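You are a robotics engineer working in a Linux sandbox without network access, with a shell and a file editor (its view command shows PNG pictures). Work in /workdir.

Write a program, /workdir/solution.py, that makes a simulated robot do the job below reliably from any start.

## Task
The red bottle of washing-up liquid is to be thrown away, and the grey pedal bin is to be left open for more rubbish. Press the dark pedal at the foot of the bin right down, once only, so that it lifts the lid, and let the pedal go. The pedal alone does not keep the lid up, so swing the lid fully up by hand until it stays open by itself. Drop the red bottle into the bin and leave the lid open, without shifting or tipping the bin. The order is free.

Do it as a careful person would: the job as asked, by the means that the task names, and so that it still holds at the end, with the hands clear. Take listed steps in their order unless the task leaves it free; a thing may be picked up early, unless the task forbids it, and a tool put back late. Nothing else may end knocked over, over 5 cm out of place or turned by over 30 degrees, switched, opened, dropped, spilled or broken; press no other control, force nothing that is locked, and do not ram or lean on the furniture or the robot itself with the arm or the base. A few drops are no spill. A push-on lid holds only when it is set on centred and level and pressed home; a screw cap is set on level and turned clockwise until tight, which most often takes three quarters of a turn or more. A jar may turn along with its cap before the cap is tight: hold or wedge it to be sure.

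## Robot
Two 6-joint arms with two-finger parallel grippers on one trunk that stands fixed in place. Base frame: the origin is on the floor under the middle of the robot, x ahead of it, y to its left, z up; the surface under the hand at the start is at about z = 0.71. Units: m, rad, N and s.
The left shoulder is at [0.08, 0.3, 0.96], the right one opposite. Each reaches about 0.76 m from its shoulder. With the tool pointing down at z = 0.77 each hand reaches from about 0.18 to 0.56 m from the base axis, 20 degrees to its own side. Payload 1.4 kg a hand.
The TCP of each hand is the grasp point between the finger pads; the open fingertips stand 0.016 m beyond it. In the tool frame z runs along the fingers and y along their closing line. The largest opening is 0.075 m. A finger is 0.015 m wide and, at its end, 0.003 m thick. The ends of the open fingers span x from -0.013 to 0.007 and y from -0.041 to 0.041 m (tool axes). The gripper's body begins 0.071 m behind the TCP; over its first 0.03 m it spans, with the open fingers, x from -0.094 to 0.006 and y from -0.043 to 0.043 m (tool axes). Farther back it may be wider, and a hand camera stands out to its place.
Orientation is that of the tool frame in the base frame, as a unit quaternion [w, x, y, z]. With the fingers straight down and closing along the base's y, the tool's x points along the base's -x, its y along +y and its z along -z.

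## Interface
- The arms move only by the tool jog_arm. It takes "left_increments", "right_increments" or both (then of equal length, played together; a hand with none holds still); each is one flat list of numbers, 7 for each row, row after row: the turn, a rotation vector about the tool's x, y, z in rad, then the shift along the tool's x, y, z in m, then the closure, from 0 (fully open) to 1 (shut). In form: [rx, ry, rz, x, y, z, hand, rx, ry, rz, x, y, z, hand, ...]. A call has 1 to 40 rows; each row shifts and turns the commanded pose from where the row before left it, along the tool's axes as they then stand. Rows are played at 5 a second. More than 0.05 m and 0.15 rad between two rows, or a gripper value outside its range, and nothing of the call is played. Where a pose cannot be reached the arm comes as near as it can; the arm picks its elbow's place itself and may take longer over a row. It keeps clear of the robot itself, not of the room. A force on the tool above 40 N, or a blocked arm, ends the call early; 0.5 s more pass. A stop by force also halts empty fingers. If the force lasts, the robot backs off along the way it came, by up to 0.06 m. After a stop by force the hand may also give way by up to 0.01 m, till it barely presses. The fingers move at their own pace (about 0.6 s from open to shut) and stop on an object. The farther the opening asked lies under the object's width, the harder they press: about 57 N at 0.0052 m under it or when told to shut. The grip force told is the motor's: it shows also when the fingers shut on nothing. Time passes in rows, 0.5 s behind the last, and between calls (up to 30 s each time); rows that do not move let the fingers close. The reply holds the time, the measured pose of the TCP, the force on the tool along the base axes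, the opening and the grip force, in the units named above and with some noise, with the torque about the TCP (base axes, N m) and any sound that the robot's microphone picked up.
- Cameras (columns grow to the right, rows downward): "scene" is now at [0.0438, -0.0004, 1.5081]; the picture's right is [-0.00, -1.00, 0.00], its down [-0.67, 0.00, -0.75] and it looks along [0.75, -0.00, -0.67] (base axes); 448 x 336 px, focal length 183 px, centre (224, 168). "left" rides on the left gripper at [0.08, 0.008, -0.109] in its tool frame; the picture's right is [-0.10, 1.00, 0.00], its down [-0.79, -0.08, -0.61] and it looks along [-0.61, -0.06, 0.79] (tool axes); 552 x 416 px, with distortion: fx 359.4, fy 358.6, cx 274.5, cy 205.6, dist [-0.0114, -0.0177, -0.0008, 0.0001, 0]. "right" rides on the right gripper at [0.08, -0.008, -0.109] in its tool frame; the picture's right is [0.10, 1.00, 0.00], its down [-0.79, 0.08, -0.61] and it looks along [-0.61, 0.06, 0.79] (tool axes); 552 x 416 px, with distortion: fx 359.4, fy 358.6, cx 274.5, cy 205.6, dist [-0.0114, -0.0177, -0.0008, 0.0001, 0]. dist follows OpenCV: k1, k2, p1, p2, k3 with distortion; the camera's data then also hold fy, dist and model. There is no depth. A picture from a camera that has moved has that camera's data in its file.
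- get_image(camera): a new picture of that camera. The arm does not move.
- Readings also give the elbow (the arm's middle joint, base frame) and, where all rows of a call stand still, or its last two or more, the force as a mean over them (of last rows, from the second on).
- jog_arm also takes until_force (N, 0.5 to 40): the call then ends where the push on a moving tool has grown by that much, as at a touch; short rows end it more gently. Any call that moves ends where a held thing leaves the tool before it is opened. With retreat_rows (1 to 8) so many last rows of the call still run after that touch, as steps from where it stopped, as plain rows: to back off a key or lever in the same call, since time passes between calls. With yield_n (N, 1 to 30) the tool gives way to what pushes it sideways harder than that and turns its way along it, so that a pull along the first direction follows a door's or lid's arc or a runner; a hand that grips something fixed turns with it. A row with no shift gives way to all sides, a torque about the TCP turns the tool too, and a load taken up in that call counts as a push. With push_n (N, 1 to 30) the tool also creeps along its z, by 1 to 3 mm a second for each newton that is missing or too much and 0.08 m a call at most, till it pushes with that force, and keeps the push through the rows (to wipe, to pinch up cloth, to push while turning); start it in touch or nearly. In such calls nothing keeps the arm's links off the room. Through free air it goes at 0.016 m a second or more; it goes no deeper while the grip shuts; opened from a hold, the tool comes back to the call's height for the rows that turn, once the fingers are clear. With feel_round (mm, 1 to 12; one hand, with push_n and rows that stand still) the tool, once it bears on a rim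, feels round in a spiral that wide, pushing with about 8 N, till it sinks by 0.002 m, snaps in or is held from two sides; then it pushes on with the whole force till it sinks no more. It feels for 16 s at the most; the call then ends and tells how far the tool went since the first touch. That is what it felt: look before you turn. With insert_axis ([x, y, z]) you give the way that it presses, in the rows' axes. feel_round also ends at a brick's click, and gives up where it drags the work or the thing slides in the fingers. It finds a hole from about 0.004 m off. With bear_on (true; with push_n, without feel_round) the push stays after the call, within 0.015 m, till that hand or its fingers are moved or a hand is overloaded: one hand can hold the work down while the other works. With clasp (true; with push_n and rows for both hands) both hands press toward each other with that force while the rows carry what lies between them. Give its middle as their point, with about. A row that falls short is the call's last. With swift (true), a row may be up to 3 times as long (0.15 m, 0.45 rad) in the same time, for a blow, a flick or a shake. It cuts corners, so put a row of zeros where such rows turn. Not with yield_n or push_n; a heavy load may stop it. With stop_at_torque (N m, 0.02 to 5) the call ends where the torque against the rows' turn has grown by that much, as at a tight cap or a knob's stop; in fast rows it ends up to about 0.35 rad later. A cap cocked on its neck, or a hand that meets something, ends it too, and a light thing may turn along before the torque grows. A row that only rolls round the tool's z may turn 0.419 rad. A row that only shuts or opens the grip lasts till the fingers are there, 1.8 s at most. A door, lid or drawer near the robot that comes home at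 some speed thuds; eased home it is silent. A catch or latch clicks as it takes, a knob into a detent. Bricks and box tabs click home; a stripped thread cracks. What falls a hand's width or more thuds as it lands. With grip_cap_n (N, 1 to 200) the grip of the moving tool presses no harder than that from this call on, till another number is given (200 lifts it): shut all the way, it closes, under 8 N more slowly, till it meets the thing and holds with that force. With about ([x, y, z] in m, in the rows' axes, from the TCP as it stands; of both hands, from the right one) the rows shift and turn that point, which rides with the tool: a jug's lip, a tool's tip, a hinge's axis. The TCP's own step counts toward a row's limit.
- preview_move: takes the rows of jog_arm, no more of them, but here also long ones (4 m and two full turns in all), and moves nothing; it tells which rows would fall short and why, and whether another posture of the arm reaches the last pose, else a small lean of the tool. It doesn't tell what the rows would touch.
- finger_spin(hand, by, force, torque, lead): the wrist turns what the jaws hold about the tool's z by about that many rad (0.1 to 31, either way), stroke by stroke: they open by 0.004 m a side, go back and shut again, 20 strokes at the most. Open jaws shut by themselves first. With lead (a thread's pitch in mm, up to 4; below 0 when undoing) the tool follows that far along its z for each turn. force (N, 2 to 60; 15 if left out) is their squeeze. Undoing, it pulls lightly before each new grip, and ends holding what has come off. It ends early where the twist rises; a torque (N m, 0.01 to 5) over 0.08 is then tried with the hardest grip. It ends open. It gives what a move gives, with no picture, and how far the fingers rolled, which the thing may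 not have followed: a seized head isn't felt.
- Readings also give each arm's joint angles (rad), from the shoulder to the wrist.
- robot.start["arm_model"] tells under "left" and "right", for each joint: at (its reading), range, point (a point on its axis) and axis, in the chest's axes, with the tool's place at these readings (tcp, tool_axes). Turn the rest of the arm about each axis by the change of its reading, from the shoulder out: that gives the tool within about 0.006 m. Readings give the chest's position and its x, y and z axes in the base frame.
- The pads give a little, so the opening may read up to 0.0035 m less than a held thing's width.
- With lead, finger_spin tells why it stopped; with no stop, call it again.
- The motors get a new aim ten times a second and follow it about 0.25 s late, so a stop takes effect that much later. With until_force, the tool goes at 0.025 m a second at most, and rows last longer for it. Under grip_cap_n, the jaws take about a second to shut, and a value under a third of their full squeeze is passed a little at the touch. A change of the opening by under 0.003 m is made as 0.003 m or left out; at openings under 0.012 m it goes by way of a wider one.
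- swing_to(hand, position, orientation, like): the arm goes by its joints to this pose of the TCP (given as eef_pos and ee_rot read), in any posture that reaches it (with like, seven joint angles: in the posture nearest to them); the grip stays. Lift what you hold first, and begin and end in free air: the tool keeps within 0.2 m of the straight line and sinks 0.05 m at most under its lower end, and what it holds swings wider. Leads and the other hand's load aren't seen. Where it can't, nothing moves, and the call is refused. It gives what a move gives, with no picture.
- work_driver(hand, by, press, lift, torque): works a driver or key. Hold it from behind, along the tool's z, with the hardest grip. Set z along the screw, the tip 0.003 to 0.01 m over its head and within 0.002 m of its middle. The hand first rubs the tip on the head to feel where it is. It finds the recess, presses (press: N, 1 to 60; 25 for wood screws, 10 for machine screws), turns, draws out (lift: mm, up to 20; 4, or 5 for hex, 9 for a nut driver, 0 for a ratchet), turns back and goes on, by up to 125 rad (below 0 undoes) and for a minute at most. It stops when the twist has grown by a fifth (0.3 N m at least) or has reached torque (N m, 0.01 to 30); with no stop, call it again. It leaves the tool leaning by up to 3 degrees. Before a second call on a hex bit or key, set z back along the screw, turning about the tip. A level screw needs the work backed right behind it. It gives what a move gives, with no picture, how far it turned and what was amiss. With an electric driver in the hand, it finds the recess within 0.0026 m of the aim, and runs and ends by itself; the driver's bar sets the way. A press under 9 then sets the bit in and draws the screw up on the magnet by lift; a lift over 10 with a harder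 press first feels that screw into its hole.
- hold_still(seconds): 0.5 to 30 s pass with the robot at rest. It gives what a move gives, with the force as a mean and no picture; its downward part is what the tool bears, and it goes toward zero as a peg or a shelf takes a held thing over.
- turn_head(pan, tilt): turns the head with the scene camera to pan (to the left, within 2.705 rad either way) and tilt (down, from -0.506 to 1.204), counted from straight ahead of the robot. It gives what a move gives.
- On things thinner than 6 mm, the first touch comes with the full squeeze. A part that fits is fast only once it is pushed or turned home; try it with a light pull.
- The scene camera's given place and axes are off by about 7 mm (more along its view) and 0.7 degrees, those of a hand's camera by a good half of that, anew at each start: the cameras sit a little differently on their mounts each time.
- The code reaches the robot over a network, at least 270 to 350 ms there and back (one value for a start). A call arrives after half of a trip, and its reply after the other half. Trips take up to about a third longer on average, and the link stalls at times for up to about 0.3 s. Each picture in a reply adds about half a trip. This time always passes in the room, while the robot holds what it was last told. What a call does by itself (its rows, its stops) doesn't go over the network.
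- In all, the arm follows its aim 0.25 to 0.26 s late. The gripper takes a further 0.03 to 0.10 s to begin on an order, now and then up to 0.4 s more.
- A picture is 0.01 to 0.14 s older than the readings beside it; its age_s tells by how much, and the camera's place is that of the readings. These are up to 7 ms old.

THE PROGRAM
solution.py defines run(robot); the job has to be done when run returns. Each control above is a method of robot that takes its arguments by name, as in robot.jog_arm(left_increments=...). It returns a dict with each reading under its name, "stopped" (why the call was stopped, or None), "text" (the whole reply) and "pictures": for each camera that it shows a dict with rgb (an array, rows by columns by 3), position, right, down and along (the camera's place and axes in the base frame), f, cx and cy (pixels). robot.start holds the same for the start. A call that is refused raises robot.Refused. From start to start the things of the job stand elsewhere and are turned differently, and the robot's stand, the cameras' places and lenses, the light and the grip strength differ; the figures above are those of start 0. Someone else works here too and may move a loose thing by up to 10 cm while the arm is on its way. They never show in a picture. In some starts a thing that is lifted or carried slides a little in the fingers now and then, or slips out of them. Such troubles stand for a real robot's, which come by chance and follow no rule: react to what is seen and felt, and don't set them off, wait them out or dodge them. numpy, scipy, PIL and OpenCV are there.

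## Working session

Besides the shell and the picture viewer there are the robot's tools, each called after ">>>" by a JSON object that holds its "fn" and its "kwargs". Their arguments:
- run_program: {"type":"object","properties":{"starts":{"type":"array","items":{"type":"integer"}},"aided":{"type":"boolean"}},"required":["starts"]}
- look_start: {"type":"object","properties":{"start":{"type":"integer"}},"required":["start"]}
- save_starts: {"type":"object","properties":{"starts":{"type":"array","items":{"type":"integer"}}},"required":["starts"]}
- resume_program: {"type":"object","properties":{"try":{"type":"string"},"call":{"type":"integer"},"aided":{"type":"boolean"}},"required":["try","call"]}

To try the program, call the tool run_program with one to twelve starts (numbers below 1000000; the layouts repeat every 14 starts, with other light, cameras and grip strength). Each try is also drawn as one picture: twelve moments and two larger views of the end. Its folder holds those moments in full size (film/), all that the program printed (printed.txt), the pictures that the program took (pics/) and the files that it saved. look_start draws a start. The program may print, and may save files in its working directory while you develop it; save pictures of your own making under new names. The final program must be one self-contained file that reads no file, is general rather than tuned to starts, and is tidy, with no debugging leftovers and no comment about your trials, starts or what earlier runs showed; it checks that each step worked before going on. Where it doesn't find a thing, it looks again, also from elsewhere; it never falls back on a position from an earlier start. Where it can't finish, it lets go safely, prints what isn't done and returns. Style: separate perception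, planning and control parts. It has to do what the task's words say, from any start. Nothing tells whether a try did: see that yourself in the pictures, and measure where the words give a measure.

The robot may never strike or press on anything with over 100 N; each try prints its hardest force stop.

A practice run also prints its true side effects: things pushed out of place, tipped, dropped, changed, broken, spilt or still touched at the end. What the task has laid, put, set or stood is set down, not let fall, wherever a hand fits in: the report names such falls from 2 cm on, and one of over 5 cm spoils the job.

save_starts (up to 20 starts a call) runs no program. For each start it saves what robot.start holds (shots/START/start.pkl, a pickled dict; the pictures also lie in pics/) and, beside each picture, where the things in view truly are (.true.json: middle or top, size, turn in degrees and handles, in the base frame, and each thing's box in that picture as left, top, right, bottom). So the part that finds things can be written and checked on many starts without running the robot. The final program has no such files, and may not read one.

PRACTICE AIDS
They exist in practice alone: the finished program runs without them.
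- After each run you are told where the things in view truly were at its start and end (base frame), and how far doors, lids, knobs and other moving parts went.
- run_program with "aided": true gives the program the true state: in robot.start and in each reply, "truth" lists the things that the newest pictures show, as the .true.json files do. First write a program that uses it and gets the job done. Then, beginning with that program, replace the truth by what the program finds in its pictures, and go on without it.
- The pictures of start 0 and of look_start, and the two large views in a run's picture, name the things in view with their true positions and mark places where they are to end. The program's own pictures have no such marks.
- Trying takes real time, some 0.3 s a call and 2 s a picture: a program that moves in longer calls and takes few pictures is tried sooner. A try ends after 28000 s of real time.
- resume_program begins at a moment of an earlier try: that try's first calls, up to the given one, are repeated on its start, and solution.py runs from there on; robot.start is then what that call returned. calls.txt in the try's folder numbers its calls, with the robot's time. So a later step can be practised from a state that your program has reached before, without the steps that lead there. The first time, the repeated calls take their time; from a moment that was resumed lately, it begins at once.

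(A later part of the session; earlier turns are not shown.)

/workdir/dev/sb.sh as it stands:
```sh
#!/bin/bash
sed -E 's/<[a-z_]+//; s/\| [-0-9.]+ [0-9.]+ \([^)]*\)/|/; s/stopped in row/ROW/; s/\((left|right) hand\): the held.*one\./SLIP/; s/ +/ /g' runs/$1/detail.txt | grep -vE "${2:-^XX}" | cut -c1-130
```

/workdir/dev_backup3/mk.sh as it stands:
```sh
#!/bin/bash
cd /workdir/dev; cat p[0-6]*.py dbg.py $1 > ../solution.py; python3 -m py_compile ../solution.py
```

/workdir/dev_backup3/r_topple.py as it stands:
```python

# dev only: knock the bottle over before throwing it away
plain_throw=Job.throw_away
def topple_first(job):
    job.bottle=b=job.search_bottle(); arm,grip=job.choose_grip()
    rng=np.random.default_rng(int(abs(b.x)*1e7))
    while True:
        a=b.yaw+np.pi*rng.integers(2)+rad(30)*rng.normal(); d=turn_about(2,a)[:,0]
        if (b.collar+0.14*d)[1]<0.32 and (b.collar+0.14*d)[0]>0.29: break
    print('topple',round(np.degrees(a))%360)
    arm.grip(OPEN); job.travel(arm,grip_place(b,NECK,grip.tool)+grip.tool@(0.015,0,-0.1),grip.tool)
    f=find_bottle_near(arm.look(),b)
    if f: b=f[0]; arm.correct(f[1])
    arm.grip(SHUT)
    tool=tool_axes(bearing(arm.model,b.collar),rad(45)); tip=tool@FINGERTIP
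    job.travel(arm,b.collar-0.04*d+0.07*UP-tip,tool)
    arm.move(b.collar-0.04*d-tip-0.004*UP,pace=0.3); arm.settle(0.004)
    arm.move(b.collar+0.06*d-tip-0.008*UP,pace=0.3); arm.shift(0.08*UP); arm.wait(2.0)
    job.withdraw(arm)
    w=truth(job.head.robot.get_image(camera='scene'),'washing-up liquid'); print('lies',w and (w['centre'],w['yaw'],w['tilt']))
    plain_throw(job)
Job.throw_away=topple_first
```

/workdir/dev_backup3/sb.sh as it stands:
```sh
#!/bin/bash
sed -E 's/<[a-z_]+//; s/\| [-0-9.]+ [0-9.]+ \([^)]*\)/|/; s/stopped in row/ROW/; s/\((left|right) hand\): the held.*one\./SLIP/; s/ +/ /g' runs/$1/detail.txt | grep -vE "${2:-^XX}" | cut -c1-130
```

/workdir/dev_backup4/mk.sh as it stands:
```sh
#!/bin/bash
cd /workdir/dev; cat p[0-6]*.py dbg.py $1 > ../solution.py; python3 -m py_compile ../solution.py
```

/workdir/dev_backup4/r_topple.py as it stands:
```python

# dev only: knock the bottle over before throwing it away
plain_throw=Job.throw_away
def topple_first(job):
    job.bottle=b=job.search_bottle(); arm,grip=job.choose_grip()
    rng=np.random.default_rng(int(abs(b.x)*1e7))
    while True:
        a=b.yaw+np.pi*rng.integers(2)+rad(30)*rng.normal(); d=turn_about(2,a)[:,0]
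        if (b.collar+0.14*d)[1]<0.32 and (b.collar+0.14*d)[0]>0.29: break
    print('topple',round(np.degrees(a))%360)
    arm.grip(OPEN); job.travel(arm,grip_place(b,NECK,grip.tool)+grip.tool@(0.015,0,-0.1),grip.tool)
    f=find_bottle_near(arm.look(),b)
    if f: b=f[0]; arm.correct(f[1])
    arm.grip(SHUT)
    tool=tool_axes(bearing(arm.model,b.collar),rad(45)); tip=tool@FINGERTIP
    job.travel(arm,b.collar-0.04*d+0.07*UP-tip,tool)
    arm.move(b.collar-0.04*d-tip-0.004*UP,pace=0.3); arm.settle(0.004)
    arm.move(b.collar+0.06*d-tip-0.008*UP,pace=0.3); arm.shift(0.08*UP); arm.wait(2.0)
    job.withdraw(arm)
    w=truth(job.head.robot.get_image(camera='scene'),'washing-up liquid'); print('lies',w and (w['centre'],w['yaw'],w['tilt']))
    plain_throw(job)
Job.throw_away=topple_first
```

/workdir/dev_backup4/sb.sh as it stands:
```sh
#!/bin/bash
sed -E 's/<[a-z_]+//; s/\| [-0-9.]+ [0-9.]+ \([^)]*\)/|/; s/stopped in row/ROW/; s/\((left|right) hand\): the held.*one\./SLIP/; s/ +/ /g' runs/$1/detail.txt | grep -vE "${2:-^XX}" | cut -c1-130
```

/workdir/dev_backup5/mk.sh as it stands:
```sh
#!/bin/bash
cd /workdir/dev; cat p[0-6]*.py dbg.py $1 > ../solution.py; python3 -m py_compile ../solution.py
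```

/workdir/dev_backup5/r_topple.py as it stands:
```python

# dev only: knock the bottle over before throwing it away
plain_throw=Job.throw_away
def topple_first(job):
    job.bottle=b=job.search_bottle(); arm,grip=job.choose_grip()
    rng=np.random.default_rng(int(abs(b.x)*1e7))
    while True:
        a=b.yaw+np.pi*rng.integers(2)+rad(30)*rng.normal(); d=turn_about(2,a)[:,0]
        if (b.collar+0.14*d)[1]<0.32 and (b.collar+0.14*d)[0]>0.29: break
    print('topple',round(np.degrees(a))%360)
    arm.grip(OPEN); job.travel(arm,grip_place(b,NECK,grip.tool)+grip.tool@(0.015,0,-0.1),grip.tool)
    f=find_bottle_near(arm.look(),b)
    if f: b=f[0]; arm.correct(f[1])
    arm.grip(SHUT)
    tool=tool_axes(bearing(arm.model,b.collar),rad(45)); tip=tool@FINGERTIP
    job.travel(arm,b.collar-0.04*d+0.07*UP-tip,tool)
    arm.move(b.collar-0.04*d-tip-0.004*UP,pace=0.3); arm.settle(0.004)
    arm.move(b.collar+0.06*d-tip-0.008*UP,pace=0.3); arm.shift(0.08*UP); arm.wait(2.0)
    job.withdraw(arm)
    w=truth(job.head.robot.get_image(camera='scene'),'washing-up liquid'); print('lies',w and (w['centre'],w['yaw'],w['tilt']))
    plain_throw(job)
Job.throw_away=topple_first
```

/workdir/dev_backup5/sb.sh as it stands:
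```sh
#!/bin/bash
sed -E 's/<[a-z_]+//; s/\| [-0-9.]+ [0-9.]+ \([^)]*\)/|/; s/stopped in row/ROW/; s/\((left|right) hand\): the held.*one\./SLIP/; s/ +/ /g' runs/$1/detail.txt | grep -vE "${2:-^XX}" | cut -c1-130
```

```bash
cd /workdir && cat dev/p2_see.py dev/p3_arm.py
```

```text
# -------------------------------------------------------------- perception

class View:
    """One picture, with its camera and its edges.

    The camera is not quite where it is said to be. Its error is a shift and a turn about a pivot: the
    camera itself on the head, the wrist on a hand. It is expected within doubt of the given error.
    """
    TURN_COST = 6.0     # what an edge's wrong direction counts as, in grains for each radian

    def __init__(self, picture, error=None, wrist=None):
        self.position = np.array(picture["position"])
        self.axes = np.array([picture[name] for name in ("right", "down", "along")])
        self.focal = np.array([picture["f"], picture.get("fy", picture["f"])])
        self.centre = np.array([picture["cx"], picture["cy"]]) - 0.5
        self.size = picture["rgb"].shape[1::-1]
        self.error = np.zeros(6) if error is None else error
        if wrist is None:
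            self.pivot, self.grain = self.position, 1.0
            self.doubt = np.repeat([0.006, rad(0.35)], 3) * (1.0 if error is None else 0.15)
        else:
            self.pivot, self.grain, self.doubt = wrist, 2.0, np.repeat([0.008, rad(2.5)], 3)

        lens = np.vstack([np.column_stack([np.diag(self.focal), self.centre]), UP])
        maps = cv2.initUndistortRectifyMap(lens, np.array(picture.get("dist", np.zeros(5))), None, lens,
                                           self.size, cv2.CV_32FC1)
        self.rgb = cv2.remap(picture["rgb"].astype(np.float32), *maps, cv2.INTER_LINEAR,
                             borderMode=cv2.BORDER_REPLICATE)
        red, green, blue = np.log(np.moveaxis(self.rgb, -1, 0) + 8)
        redness, blueness = (ndimage.gaussian_filter(channel - green, 0.6 * self.grain) for channel in (red, blue))
        self.grey = np.hypot(redness, blueness) < 0.22
        self.scarlet = (redness > 0.8) & (blueness < 0) & (blueness > -0.5 * redness)

        # An outline round a grey thing runs where the redness rises outwards; other edges must be stronger.
        bright = find_edges(0.3 * red + 0.5 * green + 0.2 * blue, 0.7 * self.grain, 0.2)
        coloured = find_edges(red - green, 1.2 * self.grain, 0.07)
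        self.edges = np.vstack([bright, bright * [1, 1, -1, -1, 1], coloured, coloured * [1, 1, -1, -1, 3]])
        self.tree = cKDTree(self.keys(self.edges[:, :2], self.edges[:, 2:4], self.edges[:, 4]))

    def keys(self, pixels, normals, faintness):
        return np.column_stack([pixels / self.grain, self.TURN_COST * normals, faintness])

    def nearest_edges(self, pixels, normals, reach):
        """For each outline point, the edge that suits it best, and how well (0 to 1)."""
        keys = self.keys(pixels, normals, np.zeros(len(pixels)))
        misfit, index = self.tree.query(keys, distance_upper_bound=3 * reach)
        return self.edges[np.minimum(index, len(self.edges) - 1), :2], np.exp(-0.5 * (misfit / reach) ** 2)

    def project(self, points, error):
        moved = (points - self.pivot - error[:3]) @ rotation_matrix(error[3:]) + self.pivot
        local = (moved - self.position) @ self.axes.T
        return self.centre + self.focal * local[..., :2] / np.maximum(local[..., 2:], 0.02)

    def shows(self, pixels):
        return np.all((pixels > 2) & (pixels < np.subtract(self.size, 3)), -1)

    def share(self, mask, points):
        """The share of the points that show within a mask."""
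        pixels = self.project(points, self.error)
        columns, rows = np.rint(pixels[self.shows(pixels)]).astype(int).T
        return mask[rows, columns].sum() / len(points)

    def point_at(self, pixel, z):
        """About where the ray through a pixel meets a level plane."""
        ray = rotation_matrix(self.error[3:]) @ (np.append((pixel - self.centre) / self.focal, 1.0) @ self.axes)
        return self.position + ray * (z - self.position[2]) / ray[2]


def find_edges(channel, blur, clear_step):
    """Rows (x, y, uphill x, uphill y, faintness) for the edges of a channel; a clear step has faintness 1."""
    dx, dy = (ndimage.gaussian_filter(channel, blur, order) for order in ((0, 1), (1, 0)))
    step = np.hypot(dx, dy) * blur * np.sqrt(2 * np.pi)
    rows, columns = np.nonzero(step > clear_step / 4)
    pixels, normals = np.column_stack([columns, rows]), unit(np.column_stack([dx[rows, columns], dy[rows, columns]]))
    before, here, after = (ndimage.map_coordinates(step, (pixels + way * normals).T[::-1], order=1, mode="nearest")
                           for way in (-1, 0, 1))
    offset = 0.5 * (after - before) / np.maximum(2 * here - before - after, 1e-9)
    edges = np.column_stack([pixels + offset[:, None] * normals, normals, clear_step / here])
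    return edges[here > np.maximum(before, after)]


class Outline:
    """Evenly spaced points on what a view shows of the outlines of convex parts, given nearest first."""

    def __init__(self, view, parts, error):
        corners = view.project(np.vstack(parts), error)
        pieces, nearer, first = [], [], 0
        for number, part in enumerate(parts):
            hull = cv2.convexHull(corners[first:first + len(part)].astype(np.float32), returnPoints=False)[:, 0]
            ends = first + np.append(hull, hull[0])
            first += len(part)
            sides = np.diff(corners[ends], axis=0)
            outward = unit(sides + 1e-9)[:, ::-1] * [1, -1]
            marks = np.append(0.0, np.cumsum(length(sides)))
            side, share = np.divmod(np.interp(np.arange(0, marks[-1], 2 * view.grain), marks, range(len(ends))), 1)
            side = side.astype(int)
            pixels = corners[ends[side]] + share[:, None] * sides[side]
            seen = view.shows(pixels)
            for normals, levels in nearer:
                seen &= (pixels @ normals.T - levels).max(-1) > view.grain
            nearer.append((outward, (corners[ends[:-1]] * outward).sum(-1)))
            pieces.append([item[seen] for item in (ends[side], ends[side + 1], share, pixels, outward[side],
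                                                   np.full(len(side), number))])
        self.start, self.end, self.share, self.pixels, self.normals, self.part = map(np.concatenate, zip(*pieces))

    def moved(self, corners):
        return corners[self.start] + self.share[:, None] * (corners[self.end] - corners[self.start])


@dataclass(frozen=True)
class Fit:
    """A shape's figures and the camera's error that lay its outline on a view's edges, and how well."""
    figures: np.ndarray
    error: np.ndarray
    score: float
    matched: np.ndarray     # for each part, the share of its outline that lies on edges


def fit_shape(view, shape, guess, spread, trials=None, tries=6):
    """Fit shape(*figures), a list of convex parts, to a view.

    The figures are expected within spread of guess. The fit begins from the best few of the trial
    figures; without any, figures and camera errors are drawn from what is expected.
    """
    expected, spread = np.append(guess, view.error), np.append(spread, view.doubt)
    if trials is None:
        states = expected + spread * np.random.default_rng(0).normal(size=(1500, len(spread)))
    else:
        states = np.array([np.append(figures, view.error) for figures in trials])

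    def match(state, reach):
        outline = Outline(view, shape(*state[:-6]), state[-6:])
        return outline, *view.nearest_edges(outline.pixels, outline.normals, reach)

    def refine(state):
        for reach in (5.0, 4.0, 3.0, 3.0, 2.0, 2.0, 1.5, 1.5, 1.5):
            outline, edges, weights = match(state, reach)
            nudged = [outline.moved(view.project(np.vstack(shape(*other[:-6])), other[-6:]))
                      for other in state + 1e-3 * np.diag(spread)]
            slopes = ((nudged - outline.pixels) * outline.normals).sum(-1) / 1e-3 / view.grain
            misses = ((edges - outline.pixels) * outline.normals).sum(-1) / view.grain
            weighted = 2 * slopes * weights / reach ** 2
            state = state + spread * np.linalg.solve(weighted @ slopes.T + np.eye(len(state)),
                                                     weighted @ misses - (state - expected) / spread)
        outline, _, weights = match(state, 1.5)
        sums, counts = (np.bincount(outline.part, each, len(shape(*guess))) for each in (weights, None))
        score = (weights - 0.2).sum() - 0.5 * np.sum(((state - expected) / spread) ** 2)
        return Fit(state[:-6], state[-6:], score, sums / np.maximum(counts, 5))

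    rough = [(match(state, 3.0)[2] - 0.5).sum() for state in states]
    return max(map(refine, states[np.argsort(rough)[-tries:]]), key=lambda fit: fit.score)


def bin_parts(*figures):
    bin_ = Bin(*figures)
    return [bin_.point(PEDAL), bin_.lid_point(LID), bin_.lid_point(TAB), *map(bin_.point, (RIM, WALL, FOOT))]


def find_bin(view, yaw, lid):
    """Search the desk in the head's view. Gives the bin and the camera's error, or None."""
    core = rings(*[(0.1, DESK_Z + height) for height in (0.05, 0.15, 0.25, 0.34)])[::4]
    places = grid(np.arange(0.3, 0.9, 0.01), np.arange(-0.5, 0.5, 0.01)).T
    places = [(x, y) for x, y in places if view.share(view.grey, core + [x, y, 0.0]) > 0.8]
    if not places:
        return None
    x, y = fit_shape(view, lambda x, y: bin_parts(x, y, yaw, lid)[1:], (0.5, 0.0), (0.5, 0.5), places).figures
    turns = [(x, y, yaw + turn) for turn in rad(np.arange(-80, 81, 8))]
    fit = fit_shape(view, lambda *place: bin_parts(*place, lid), (x, y, yaw), (0.05, 0.05, 2.0), turns, len(turns))
    note('bin', fit)
    pedal, lid_seen, _, _, wall, _ = fit.matched
    return (Bin(*fit.figures, lid), fit.error) if pedal > 0.42 and lid_seen > 0.6 and wall > 0.6 else None


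def find_bin_again(view, bin_):
    """Find the bin near its last place, also where an arm hides a part of it. Gives it, or None."""
    steps = np.arange(-0.12, 0.121, 0.01)
    last = astuple(bin_)[:3]
    trials = grid(steps, steps, [0.0]).T + last
    fit = fit_shape(view, lambda *place: bin_parts(*place, bin_.lid)[1:], last, (0.05, 0.05, rad(5)), trials)
    note('bin', fit)
    return Bin(*fit.figures, bin_.lid) if fit.matched[0] > 0.35 else None


def find_lid(view, bin_):
    """How far the lid stands open in the head's view, or None."""
    def shape(*figures):
        return bin_parts(*figures)[1:]

    trials = [astuple(replace(bin_, lid=angle)) for angle in rad(np.arange(0, 101, 2))]
    fit = fit_shape(view, shape, astuple(bin_), (0.001, 0.001, rad(1), 2.0), trials, tries=4)
    note('lid', fit)
    return fit.figures[3] if fit.matched[0] > 0.35 else None


def find_pedal(view, bin_):
    """Find the pedal in a hand's view. Gives the hand's error, or None."""
    def shape(*place):
        return [Bin(*place, 0.0).point(part) for part in (PEDAL, WALL, FOOT)]

    fit = fit_shape(view, shape, astuple(bin_)[:3], (0.001, 0.001, rad(1)), tries=10)
    note('pedal', fit)
    pedal, wall, _ = fit.matched
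    return fit.error if pedal > 0.35 and wall > 0.4 else None


def fit_bottle(view, parts, guess, place_spread, yaw_spread, trials=None):
    """Fit these parts of the bottle, listed from the top down. The fit's shares are in that order, too."""
    way = 1 if (view.position - guess.collar) @ guess.axes[:, 2] > 0 else -1

    def shape(*figures):
        return [Bottle(*figures).point(part) for part in parts[::way]]

    spread = (place_spread, place_spread, 0.001, yaw_spread, rad(1))
    fit = fit_shape(view, shape, astuple(guess), spread, trials and list(map(astuple, trials)), tries=10)
    return replace(fit, matched=fit.matched[::way])


def bottle_trials(view, pixel, tilt):
    """Places for a bottle with this tilt that put its red shoulder near a pixel."""
    shoulder = view.point_at(pixel, Bottle.on_desk(0.0, 0.0, 0.0, tilt).point(0.135 * UP)[2])
    if tilt == 0:
        steps = product(np.arange(-0.05, 0.051, 0.01), np.arange(-0.05, 0.051, 0.01), rad(np.arange(0, 180, 45)))
    else:
        steps = product(np.arange(0.03, 0.14, 0.01), (-0.01, 0.0, 0.01), rad(np.arange(0, 360, 10)))
    trials = [Bottle.on_desk(*(shoulder + turn_about(2, yaw) @ (along, across, 0.0))[:2], yaw, tilt)
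              for along, across, yaw in steps]
    red_core = rings((0.008, 0.12), (0.008, 0.135), (0.008, 0.15))[::10]
    return [bottle for bottle in trials if view.share(view.scarlet, bottle.point(red_core)) > 0.6]


def find_bottle(view, bin_):
    """Search a view for the bottle, standing or lying on the desk, not in the bin. Gives it, or None."""
    opening = cv2.convexHull(np.rint(view.project(bin_.point(RIM), view.error)).astype(np.int32))
    blobs, count = ndimage.label(cv2.fillConvexPoly(view.scarlet.astype(np.uint8), opening, 0))
    sizes = np.bincount(blobs.ravel())
    largest = sorted(range(1, count + 1), key=lambda blob: -sizes[blob])[:3]

    fits = []
    for blob, tilt in product(largest, (0.0, np.pi / 2)):
        trials = bottle_trials(view, np.array(ndimage.center_of_mass(blobs == blob))[::-1], tilt)
        if trials:
            fits.append(fit_bottle(view, BOTTLE, trials[len(trials) // 2], 0.1, 3.0, trials))
    best = max(fits, key=lambda fit: fit.score, default=None)
    note('bottle', best)
    if best is None or best.score < 15:
        return None
    _, collar, shoulder, belly = best.matched
    return Bottle(*best.figures) if shoulder > 0.45 and (collar > 0.45 or belly > 0.65) else None


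def find_bottle_near(view, bottle):
    """Find the bottle in a hand's near view: the top of a standing one, the whole of a fallen one.

    Gives the bottle and the hand's error, or None.
    """
    if bottle.upright:
        fit = fit_bottle(view, BOTTLE[:3], bottle, 0.015, rad(20))
        seen = fit.matched[2] > 0.45 and fit.matched.mean() > 0.6
    else:
        fit = fit_bottle(view, BOTTLE, bottle, 0.015, rad(4))
        seen = fit.matched[2] > 0.45 and fit.matched[2] + fit.matched[[0, 1, 3]].max() > 0.95
    note('cap', fit)
    return (Bottle(*fit.figures), fit.error) if seen else None

# ---------------------------------------------------------------- planning

LEVEL_TOOL = np.array([[0.0, 0.0, 1.0], [0.0, 1.0, 0.0], [-1.0, 0.0, 0.0]])
FINGERTIP = np.array([0.0, 0.0, 0.016])             # in the tool's axes
FULL_OPENING = 0.075


def tool_axes(heading, pitch, roll=0.0):
    """The tool's axes; pitch is 0 with level fingers and a right angle with them down."""
    return turn_about(2, heading) @ turn_about(1, pitch) @ LEVEL_TOOL @ turn_about(2, roll)


def heading_of(tool):
    """The heading of a tool whose closing line is about level."""
    return np.arctan2(-tool[..., 0, 1], tool[..., 1, 1])


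def hand_balls(opening):
    """Balls (x, y, z, radius) that cover the hand, in the tool's axes; the fingertips come first."""
    gap = opening / 2
    tips = [(0.0, s * (gap + 0.002), z, 0.006) for z in (0.010, -0.005) for s in (-1, 1)]
    fingers = [(x, s * (gap + y), z, r) for x, y, z, r in (
        (-0.018, 0.004, -0.008, 0.007), (-0.002, 0.006, -0.026, 0.009), (-0.032, 0.007, -0.024, 0.009),
        (-0.003, 0.014, -0.050, 0.012), (-0.032, 0.014, -0.048, 0.012), (-0.055, 0.012, -0.044, 0.012),
        (-0.086, 0.015, -0.060, 0.012)) for s in (-1, 1)]
    slide = [(x, y, -0.072, 0.014) for x in (-0.005, -0.044, -0.083) for y in (-0.033, 0.0, 0.033)]
    motors = [(-0.044, 0.0, z, 0.033) for z in (-0.10, -0.13, -0.16, -0.19)]
    camera = [(0.015, 0.0, -0.125, 0.012), (0.05, 0.0, -0.125, 0.012), (0.089, 0.0, -0.121, 0.028)]
    return np.array(tips + fingers + slide + motors + camera)


FINGERTIPS, FINGERS = slice(0, 10), slice(0, 18)    # of those balls


class ArmModel:
    """Closed-form kinematics of one arm, for arrays of postures.

    A posture is (heading, shoulder, elbow, wrist pitch, wrist yaw, roll).
    """
    SHOULDER_OUT, UPPER_ARM, FOREARM, FOREARM_RISE, WRIST = 0.02, 0.264, 0.245, 0.06, 0.0739
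    TCP_FROM_WRIST = np.array([0.044, 0.0, 0.1664])
    STIFFNESS = np.array([80.0, 80.0, 80.0, 10.0, 10.0, 10.0])      # N m / rad
    LEAST_BEND = 0.2

    def __init__(self, start, side):
        model = start["arm_model"][side]
        points = np.array(model["point"]) + start["chest position"]
        self.side = side
        self.base = np.array([points[0, 0], points[0, 1], points[1, 2]])
        limits = np.array(model["range"])[[0, 1, 3, 4, 5, 6]]
        limits[0] = -rad(100), rad(100)
        limits[4] -= np.pi / 2
        self.limits = limits

    def frames(self, posture):
        """The joints' places (shoulder, elbow, bend, wrist pitch, wrist yaw), the wrist's axes, the tool's."""
        heading, shoulder, elbow, pitch, yaw, roll = np.moveaxis(posture, -1, 0)
        plane = turn_about(2, heading)
        upper, fore, wrist = (plane @ turn_about(1, a - np.pi / 2)
                              for a in (shoulder, shoulder + elbow, shoulder + elbow + pitch))
        steps = [self.base + self.SHOULDER_OUT * plane[..., 0], self.UPPER_ARM * upper[..., 0],
                 self.FOREARM_RISE * fore[..., 2], self.FOREARM * fore[..., 0], self.WRIST * wrist[..., 0]]
        tool = wrist @ turn_about(2, yaw) @ LEVEL_TOOL @ turn_about(2, roll)
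        return np.cumsum(steps, axis=0), wrist, tool

    def pose(self, posture):
        joints, _, tool = self.frames(posture)
        return joints[-1] + tool @ self.TCP_FROM_WRIST, tool

    def posture(self, position, tool, least_bend=0.0):
        """The posture for a pose, and the angle that it has to spare (below 0: out of reach)."""
        wrist = position - tool @ self.TCP_FROM_WRIST - self.base
        heading = np.arctan2(wrist[..., 1], wrist[..., 0])
        local = turn_about(2, -heading) @ tool
        yaw = np.arcsin(np.clip(local[..., 1, 2], -1, 1))
        lean = np.pi / 2 + np.arctan2(-local[..., 2, 2], local[..., 0, 2])
        roll = np.arctan2(local[..., 1, 0], local[..., 1, 1])
        out = length(wrist[..., :2]) - self.SHOULDER_OUT - self.WRIST * np.sin(lean)
        high = wrist[..., 2] - self.WRIST * np.cos(lean)
        span, upper, fore = np.hypot(out, high), self.UPPER_ARM, np.hypot(self.FOREARM, self.FOREARM_RISE)
        bend = np.arccos(np.clip((span ** 2 - upper ** 2 - fore ** 2) / (2 * upper * fore), -1, np.cos(least_bend)))
        shoulder = np.arctan2(out, high) - np.arctan2(fore * np.sin(bend), upper + fore * np.cos(bend))
        elbow = bend + np.arctan2(self.FOREARM_RISE, self.FOREARM)
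        posture = np.stack([heading, shoulder, elbow, lean - shoulder - elbow, yaw, roll], -1)
        spare = np.minimum(posture - self.limits[:, 0], self.limits[:, 1] - posture).min(-1)
        stretch = bend - 0.15 - 10 * np.maximum(span - upper - fore, 0)
        return posture, np.minimum(spare, stretch)

    def within_reach(self, position, tool):
        """The nearest pose that the joints allow. The elbow stays bent: once straight, it may fold the wrong way."""
        posture = self.posture(position, tool, self.LEAST_BEND)[0]
        return self.pose(np.clip(posture, *(self.limits.T + [[0.02], [-0.02]])))

    def give(self, posture):
        """How far the soft joints turn for each newton that pushes the fingertips up."""
        position, tool = self.pose(posture[..., None, :] + 1e-4 * np.eye(7, 6))
        height = (position + tool @ FINGERTIP)[..., 2]
        levers = (height[..., :6] - height[..., 6:]) / 1e-4
        return levers / self.STIFFNESS

    def balls(self, posture, opening, hanging=None):
        """Middles and radii of balls that cover the hand, the arm and, last, what hangs from the hand.

        Those of a hanging thing are given from the TCP, in level axes with x ahead of the hand.
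        """
        (shoulder, elbow, bend, pitch, yaw), wrist, tool = self.frames(posture)
        tcp = (yaw + tool @ self.TCP_FROM_WRIST)[..., None, :]
        links = [(yaw + 0.068 * wrist[..., 2], 0.042), (pitch, 0.048), (elbow, 0.062)]
        links += [(bend + t * (pitch - bend), 0.052 - 0.018 * t) for t in (0.05, 0.25, 0.45, 0.65, 0.85)]
        links += [(shoulder + t * (elbow - shoulder), 0.048) for t in (0.5, 0.75)]
        hand = hand_balls(opening)
        middles = [tcp + hand[:, :3] @ np.swapaxes(tool, -1, -2), np.stack([middle for middle, _ in links], -2)]
        radii = [hand[:, 3], [radius for _, radius in links]]
        if hanging is not None:
            middles.append(tcp + hanging[:, :3] @ turn_about(2, -heading_of(tool)))
            radii.append(hanging[:, 3])
        return np.concatenate(middles, -2), np.concatenate(radii)


def box_gap(*overs):
    """Signed distance to a box or a cylinder, from how far a point lies beyond each of its bounds."""
    overs = np.stack(np.broadcast_arrays(*overs), -1)
    return length(np.maximum(overs, 0)) + np.minimum(overs.max(-1), 0)
```

```bash
cd /workdir && dev/mk.sh r_topple.py && ls runs | tail -3
```

```text
027_start60
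027_start61
027_start67
```

>>> {"fn": "run_program", "kwargs": {"starts": [56,57,60,61], "aided": true}}

```text
start 56: the program ran to its end; ended at 326 s after 154 calls; force stops 0; side effects: none; picture: runs/028_start56/film.png
truly, at the start (base frame, m): pedal middle [0.4, -0.1, 0.749], turned to -0.0 degrees (shut 0.0, open 6.0); pedal bin lid middle [0.549, -0.1, 1.073], turned to -0.0 degrees (shut 0.0, open 94.0); washing-up liquid middle [0.522, 0.168, 0.822], turned 20.0 degrees; pedal bin middle [0.55, -0.1, 0.882], turned -90.0 degrees; black tin lid middle [0.558, -0.385, 0.727], turned -90.0 degrees; black polish tin middle [0.558, -0.385, 0.719], turned -90.0 degrees; nail brush middle [0.56, -0.495, 0.727], turned -102.0 degrees; right desk drawer middle [0.411, -0.49, 0.615], slid to 0.0 (shut 0.0, open 0.26); sticker middle [0.712, -0.23, 0.71], turned -80.0 degrees; sponge middle [0.558, -0.615, 0.726]; left desk drawer middle [0.411, 0.01, 0.615], slid to 0.0 (shut 0.0, open 0.26); right trainer middle [0.762, 0.139, 0.758], turned -29.0 degrees; yellow toothbrush middle [0.757, -0.114, 0.718], turned 20.0 degrees
truly, at the end (base frame, m): pedal middle [0.4, -0.1, 0.749], turned to -0.0 degrees (shut 0.0, open 6.0); pedal bin lid middle [0.698, -0.101, 1.184], turned to 94.0 degrees (shut 0.0, open 94.0); washing-up liquid middle [0.579, -0.155, 0.845], turned -158.0 degrees; pedal bin middle [0.55, -0.1, 0.882], turned -90.0 degrees; black tin lid middle [0.558, -0.385, 0.727], turned -90.0 degrees; black polish tin middle [0.558, -0.385, 0.719], turned -90.0 degrees; nail brush middle [0.56, -0.495, 0.727], turned -102.0 degrees; right desk drawer middle [0.411, -0.49, 0.615], slid to 0.0 (shut 0.0, open 0.26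)
truly, parts that move: pedal turns from 0 (shut) to 6 (open) degrees: -0 at the start, -0 to 6.5 on the way, -0 at the end; pedal bin lid turns from 0 (shut) to 94 (open) degrees: -0 at the start, -0 to 94 on the way, 94 at the end; right desk drawer slides from 0 (shut) to 260 (open) mm: 0 at the start, 0 to 0 on the way, 0 at the end; left desk drawer slides from 0 (shut) to 260 (open) mm: 0 at the start, 0 to 0 on the way, 0 at the end
topple 265
lies ([0.622, 0.156, 0.735], -145.0, 90)
The bottle is in the bin and the lid stands open.

start 57: the program ran to its end; ended at 356 s after 176 calls; force stops 0; side effects: none; picture: runs/028_start57/film.png
truly, at the start (base frame, m): pedal middle [0.4, -0.1, 0.749], turned to -0.0 degrees (shut 0.0, open 6.0); pedal bin lid middle [0.549, -0.1, 1.073], turned to -0.0 degrees (shut 0.0, open 94.0); washing-up liquid middle [0.461, 0.228, 0.822], turned -97.0 degrees; pedal bin middle [0.55, -0.1, 0.882], turned -90.0 degrees; black tin lid middle [0.558, -0.385, 0.727], turned -90.0 degrees; black polish tin middle [0.558, -0.385, 0.719], turned -90.0 degrees; nail brush middle [0.56, -0.495, 0.727], turned -102.0 degrees; right desk drawer middle [0.411, -0.49, 0.615], slid to 0.0 (shut 0.0, open 0.26); sticker middle [0.712, -0.23, 0.71], turned -80.0 degrees; sponge middle [0.558, -0.615, 0.726]; left desk drawer middle [0.411, 0.01, 0.615], slid to 0.0 (shut 0.0, open 0.26); right trainer middle [0.762, 0.139, 0.758], turned -29.0 degrees; yellow toothbrush middle [0.757, -0.114, 0.718], turned 20.0 degrees
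truly, at the end (base frame, m): pedal middle [0.4, -0.1, 0.749], turned to -0.0 degrees (shut 0.0, open 6.0); pedal bin lid middle [0.698, -0.1, 1.184], turned to 94.0 degrees (shut 0.0, open 94.0); washing-up liquid middle [0.333, 0.262, 0.735], turned -110.0 degrees; pedal bin middle [0.55, -0.1, 0.882], turned -90.0 degrees; black tin lid middle [0.558, -0.385, 0.727], turned -90.0 degrees; black polish tin middle [0.558, -0.385, 0.719], turned -90.0 degrees; nail brush middle [0.56, -0.495, 0.727], turned -102.0 degrees; right desk drawer middle [0.411, -0.49, 0.615], slid to 0.0 (shut 0.0, open 0.26)
truly, parts that move: pedal turns from 0 (shut) to 6 (open) degrees: -0 at the start, -0 to 6.5 on the way, -0 at the end; pedal bin lid turns from 0 (shut) to 94 (open) degrees: -0 at the start, -0 to 94 on the way, 94 at the end; right desk drawer slides from 0 (shut) to 260 (open) mm: 0 at the start, 0 to 0 on the way, 0 at the end; left desk drawer slides from 0 (shut) to 260 (open) mm: 0 at the start, 0 to 0 on the way, 0 at the end
topple 189
lies ([0.333, 0.262, 0.735], -110.0, 90)
Trouble with the bottle: it is not where it was seen.
Trouble with the bottle: it is not where it was seen.
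Trouble with the bottle: it is not where it was seen.
Trouble with the bottle: it is not where it was seen.
Trouble with the bottle: it is not where it was seen.
Trouble with the bottle: it is not where it was seen.
Trouble with the bottle: it is not where it was seen.
Trouble with the bottle: it is not where it was seen.
Trouble with the bottle: it is not where it was seen.
Trouble with the bottle: it is not where it was seen.
Not done: the bottle is not known to be in the bin. The reason: the bottle could not be brought into the bin.

start 60: the program ran to its end; ended at 459 s after 210 calls; force stops 0; side effects: none; picture: runs/028_start60/film.png
truly, at the start (base frame, m): pedal middle [0.4, -0.1, 0.749], turned to -0.0 degrees (shut 0.0, open 6.0); pedal bin lid middle [0.549, -0.1, 1.073], turned to -0.0 degrees (shut 0.0, open 94.0); washing-up liquid middle [0.466, 0.152, 0.822], turned -112.0 degrees; pedal bin middle [0.55, -0.1, 0.882], turned -90.0 degrees; black tin lid middle [0.558, -0.385, 0.727], turned -90.0 degrees; black polish tin middle [0.558, -0.385, 0.719], turned -90.0 degrees; nail brush middle [0.56, -0.495, 0.727], turned -102.0 degrees; right desk drawer middle [0.411, -0.49, 0.615], slid to 0.0 (shut 0.0, open 0.26); sticker middle [0.712, -0.23, 0.71], turned -80.0 degrees; sponge middle [0.558, -0.615, 0.726]; left desk drawer middle [0.411, 0.01, 0.615], slid to 0.0 (shut 0.0, open 0.26); right trainer middle [0.762, 0.139, 0.758], turned -29.0 degrees; yellow toothbrush middle [0.757, -0.114, 0.718], turned 20.0 degrees
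truly, at the end (base frame, m): pedal middle [0.4, -0.1, 0.749], turned to -0.0 degrees (shut 0.0, open 6.0); pedal bin lid middle [0.698, -0.1, 1.184], turned to 94.0 degrees (shut 0.0, open 94.0); washing-up liquid middle [0.515, -0.075, 0.847], turned -128.0 degrees; pedal bin middle [0.55, -0.1, 0.882], turned -90.0 degrees; black tin lid middle [0.558, -0.385, 0.727], turned -90.0 degrees; black polish tin middle [0.558, -0.385, 0.719], turned -90.0 degrees; nail brush middle [0.56, -0.495, 0.727], turned -102.0 degrees; right desk drawer middle [0.411, -0.49, 0.615], slid to 0.0 (shut 0.0, open 0.26)
truly, parts that move: pedal turns from 0 (shut) to 6 (open) degrees: -0 at the start, -0 to 6.5 on the way, -0 at the end; pedal bin lid turns from 0 (shut) to 94 (open) degrees: -0 at the start, -0 to 94 on the way, 94 at the end; right desk drawer slides from 0 (shut) to 260 (open) mm: 0 at the start, 0 to 0 on the way, 0 at the end; left desk drawer slides from 0 (shut) to 260 (open) mm: 0 at the start, 0 to 0 on the way, 0 at the end; lamp head turns from 0 (shut) to 30 (open) degrees: 0.1 at the start, 0.1 to 0.1 on the way, 0.1 at the end
topple 185
lies ([0.342, 0.191, 0.735], -104.0, 90)
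Trouble with the bottle: the fingers did not shut on it where they should.
Trouble with the bottle: it is not where it was seen.
Trouble with the bottle: the left arm was stopped: stopped in row 12 (left hand): the held thing left the tool; the commanded pose is now the measured one.
Trouble with the bottle: the left arm was stopped: stopped in row 17 (left hand): the held thing left the tool; the commanded pose is now the measured one.
The bottle is in the bin and the lid stands open.

start 61: the program ran to its end; ended at 145 s after 72 calls; force stops 0; side effects: none; picture: runs/028_start61/film.png
truly, at the start (base frame, m): pedal middle [0.4, -0.1, 0.749], turned to -0.0 degrees (shut 0.0, open 6.0); pedal bin lid middle [0.549, -0.1, 1.073], turned to -0.0 degrees (shut 0.0, open 94.0); washing-up liquid middle [0.516, 0.098, 0.822], turned 163.0 degrees; pedal bin middle [0.55, -0.1, 0.882], turned -90.0 degrees; black tin lid middle [0.558, -0.385, 0.727], turned -90.0 degrees; black polish tin middle [0.558, -0.385, 0.719], turned -90.0 degrees; nail brush middle [0.56, -0.495, 0.727], turned -102.0 degrees; right desk drawer middle [0.411, -0.49, 0.615], slid to 0.0 (shut 0.0, open 0.26); sticker middle [0.712, -0.23, 0.71], turned -80.0 degrees; sponge middle [0.558, -0.615, 0.726]; left desk drawer middle [0.411, 0.01, 0.615], slid to 0.0 (shut 0.0, open 0.26); right trainer middle [0.762, 0.139, 0.758], turned -29.0 degrees; yellow toothbrush middle [0.757, -0.114, 0.718], turned 20.0 degrees
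truly, at the end (base frame, m): pedal middle [0.4, -0.102, 0.749], turned to -0.0 degrees (shut 0.0, open 6.0); pedal bin lid middle [0.698, -0.1, 1.184], turned to 94.0 degrees (shut 0.0, open 94.0); washing-up liquid middle [0.417, 0.052, 0.735], turned 108.0 degrees; pedal bin middle [0.55, -0.101, 0.882], turned -90.0 degrees; black tin lid middle [0.558, -0.385, 0.727], turned -90.0 degrees; black polish tin middle [0.558, -0.385, 0.719], turned -90.0 degrees; nail brush middle [0.56, -0.495, 0.727], turned -102.0 degrees; right desk drawer middle [0.411, -0.49, 0.615], slid to 0.0 (shut 0.0, open 0.26)
truly, parts that move: pedal turns from 0 (shut) to 6 (open) degrees: -0 at the start, -0 to 6.5 on the way, -0 at the end; pedal bin lid turns from 0 (shut) to 94 (open) degrees: -0 at the start, -0 to 94 on the way, 94 at the end; right desk drawer slides from 0 (shut) to 260 (open) mm: 0 at the start, 0 to 0 on the way, 0 at the end; left desk drawer slides from 0 (shut) to 260 (open) mm: 0 at the start, 0 to 0 on the way, 0 at the end
topple 256
lies ([0.417, 0.052, 0.735], 108.0, 90)
Not done: the bottle is not known to be in the bin. The reason: no hand has room to take the bottle to the bin.
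```

```bash
cd /workdir && dev/sb.sh 028_start57 | awk '/topple_first|throw_away|grip_bottle|cap|bottle/' | tail -45
```

```text
 53 bottle [ 0.445 0.228 0.912 -5.707 0.11 ] 33 [0.54 0.85 0.7 0.78] [-0. -0. -9.1 0.1 0.3 -0. ]
 56 cap [ 0.458 0.222 0.912 -34.263 0.852] 63 [0.75 0.76 0.75] [-15.3 -21.7 3.4 0.6 -1.7 4. ]
 67 bottle [ 0.235 0.291 0.735 160.504 90.057] 47 [0.88 0.55 0.79 0.73] [ 0. 0. -9.2 0.1 0.3 -0. ]
 71 bottle [ 0.235 0.291 0.735 160.398 90.118] 47 [0.89 0.55 0.79 0.74] [ 0. -0. -9.2 0.1 0.3 -0. ]
72 grip_bottle l 140.0 269,330,979 miss 1,0,1 off 2,-10,12 L0.0 F -2,-1,-2 w 75 | ('333,262,735', 90) 
 74 cap [ 0.267 0.284 0.735 161.254 88.975] 70 [0. 0. 0.79 0.54] [-19.8 -19.4 -7.6 3.3 -7.1 1.1]
 78 bottle [ 0.235 0.291 0.735 160.555 90.005] 47 [0.89 0.57 0.79 0.74] [ 0. -0. -9.1 0.1 0.3 -0. ]
 81 bottle [ 0.232 0.292 0.735 160.233 89.819] 45 [0.6 0.72 0.74 0.76] [-0. -0. -9.1 0.1 0.3 -0. ]
82 grip_bottle l 161.6 270,330,980 miss 0,0,0 off 2,-10,12 L0.0 F 1,-1,2 w 75 | ('333,262,735', 90) 
 84 cap [ 0.265 0.28 0.735 161.359 88.685] 72 [0. 0. 0.79 0.54] [-19.8 -18.2 -7.4 2.5 -6.5 0.9]
 88 bottle [ 0.233 0.292 0.735 160.279 89.88 ] 45 [0.65 0.74 0.72 0.77] [-0. -0. -9.1 0.1 0.3 -0. ]
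 91 bottle [ 0.232 0.293 0.735 160.124 89.823] 46 [0.63 0.72 0.75 0.77] [-0. -0. -9. 0.1 0.3 -0. ]
92 grip_bottle l 183.1 271,331,979 miss -1,-1,1 off 2,-10,12 L0.0 F 2,0,0 w 75 | ('333,262,735', 90) 
 94 cap [ 0.265 0.281 0.735 161.385 88.701] 71 [0. 0. 0.76 0.55] [-19.9 -18.2 -6.8 2.7 -6.4 0.8]
 98 bottle [ 0.233 0.292 0.735 160.19 89.854] 46 [0.64 0.75 0.73 0.76] [-0. -0. -9.1 0.1 0.3 -0. ]
 101 bottle [ 0.233 0.292 0.735 160.197 89.847] 46 [0.63 0.75 0.74 0.76] [ 0. -0. -9.1 0.1 0.3 -0. ]
102 grip_bottle l 204.5 271,330,980 miss -1,0,0 off 2,-10,12 L0.0 F 2,0,1 w 75 | ('333,262,735', 90) 
 104 cap [ 0.267 0.278 0.735 161.284 88.568] 70 [0. 0. 0.8 0.53] [-20.4 -17.5 -9.3 2. -7. 0.9]
 108 bottle [ 0.232 0.293 0.735 160.267 89.827] 46 [0.62 0.72 0.74 0.77] [-0. -0. -9.1 0.1 0.3 -0. ]
 111 bottle [ 0.233 0.292 0.735 160.201 89.869] 45 [0.61 0.76 0.73 0.76] [ 0. -0. -9.1 0.1 0.3 -0. ]
112 grip_bottle l 225.8 271,331,980 miss -1,-1,0 off 2,-10,12 L0.0 F 2,1,2 w 75 | ('333,262,735', 90) 
 114 cap [ 0.262 0.283 0.735 161.074 88.906] 72 [0. 0. 0.78 0.54] [-19. -18.9 -6.4 3. -6.1 1. ]
 118 bottle [ 0.233 0.293 0.735 160.182 89.867] 45 [0.61 0.74 0.73 0.77] [-0. -0. -9.1 0.1 0.3 -0. ]
 121 bottle [ 0.235 0.291 0.735 160.418 90.085] 47 [0.89 0.55 0.8 0.73] [ 0. 0. -9.2 0.1 0.3 -0. ]
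122 grip_bottle l 247.2 271,330,980 miss -1,0,0 off 2,-10,12 L0.0 F 2,0,1 w 75 | ('333,262,735', 90) 
 124 cap [ 0.266 0.282 0.735 161.155 88.97 ] 70 [0. 0. 0.79 0.54] [-19.4 -18.9 -7.5 2.8 -6.9 1.1]
 128 bottle [ 0.235 0.291 0.735 160.528 90.038] 47 [0.88 0.55 0.79 0.73] [ 0. 0. -9.2 0.1 0.3 -0. ]
 131 bottle [ 0.232 0.292 0.735 160.136 89.894] 46 [0.62 0.74 0.74 0.77] [-0. -0. -9.1 0.1 0.3 -0. ]
132 grip_bottle l 268.5 271,331,980 miss -1,-1,0 off 2,-10,12 L0.0 F 2,0,2 w 75 | ('333,262,735', 90) 
 134 cap [ 0.266 0.279 0.735 161.113 88.632] 72 [0. 0. 0.8 0.54] [-20.3 -17.6 -9.1 2.1 -6.9 0.8]
 138 bottle [ 0.235 0.291 0.735 160.435 90.104] 47 [0.89 0.56 0.79 0.73] [ 0. 0. -9.2 0.1 0.3 -0. ]
 141 bottle [ 0.233 0.292 0.735 160.285 89.788] 46 [0.62 0.74 0.74 0.77] [-0. -0. -9. 0.1 0.3 -0. ]
142 grip_bottle l 289.8 272,330,980 miss -2,0,0 off 2,-10,12 L0.0 F 4,0,0 w 75 | ('333,262,735', 90) 
 144 cap [ 0.263 0.285 0.735 161.269 88.81 ] 70 [0. 0. 0.79 0.53] [-19.2 -19.4 -6.8 3.4 -6.3 1. ]
 148 bottle [ 0.233 0.292 0.735 160.233 89.917] 45 [0.62 0.74 0.73 0.77] [-0. -0. -9.1 0.1 0.3 -0. ]
 151 bottle [ 0.235 0.291 0.735 160.434 90.029] 47 [0.88 0.55 0.79 0.73] [ 0. 0. -9.2 0.1 0.3 -0. ]
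152 grip_bottle l 311.0 270,331,980 miss 0,-1,0 off 2,-10,12 L0.0 F 3,0,1 w 75 | ('333,262,735', 90) 
 154 cap [ 0.267 0.277 0.735 161.169 88.798] 69 [0. 0. 0.78 0.54] [-19.7 -17.5 -8.2 1.7 -6.9 0.9]
 158 bottle [ 0.235 0.291 0.735 160.51 90.098] 47 [0.89 0.56 0.78 0.74] [ 0. 0. -9.2 0.1 0.3 -0. ]
 161 bottle [ 0.233 0.292 0.735 160.303 89.816] 45 [0.62 0.74 0.73 0.77] [-0. -0. -9.1 0.1 0.3 -0. ]
162 grip_bottle l 332.1 271,330,979 miss -1,0,1 off 2,-10,12 L0.0 F 4,1,1 w 75 | ('333,262,735', 90) 
 164 cap [ 0.261 0.277 0.735 160.685 88.827] 71 [0. 0. 0.79 0.53] [-18.5 -17.3 -7.3 1.4 -5.7 1. ]
 168 bottle [ 0.233 0.293 0.735 160.226 89.907] 46 [0.64 0.73 0.73 0.77] [-0. -0. -9.1 0.1 0.3 -0. ]
 171 bottle [ 0.235 0.291 0.735 160.439 90.047] 47 [0.88 0.56 0.8 0.73] [ 0. 0. -9.2 0.1 0.3 -0. ]
 174 bottle [ 0.233 0.293 0.735 160.105 89.93 ] 46 [0.63 0.73 0.74 0.77] [-0. -0. -9.1 0.1 0.3 -0. ]
```

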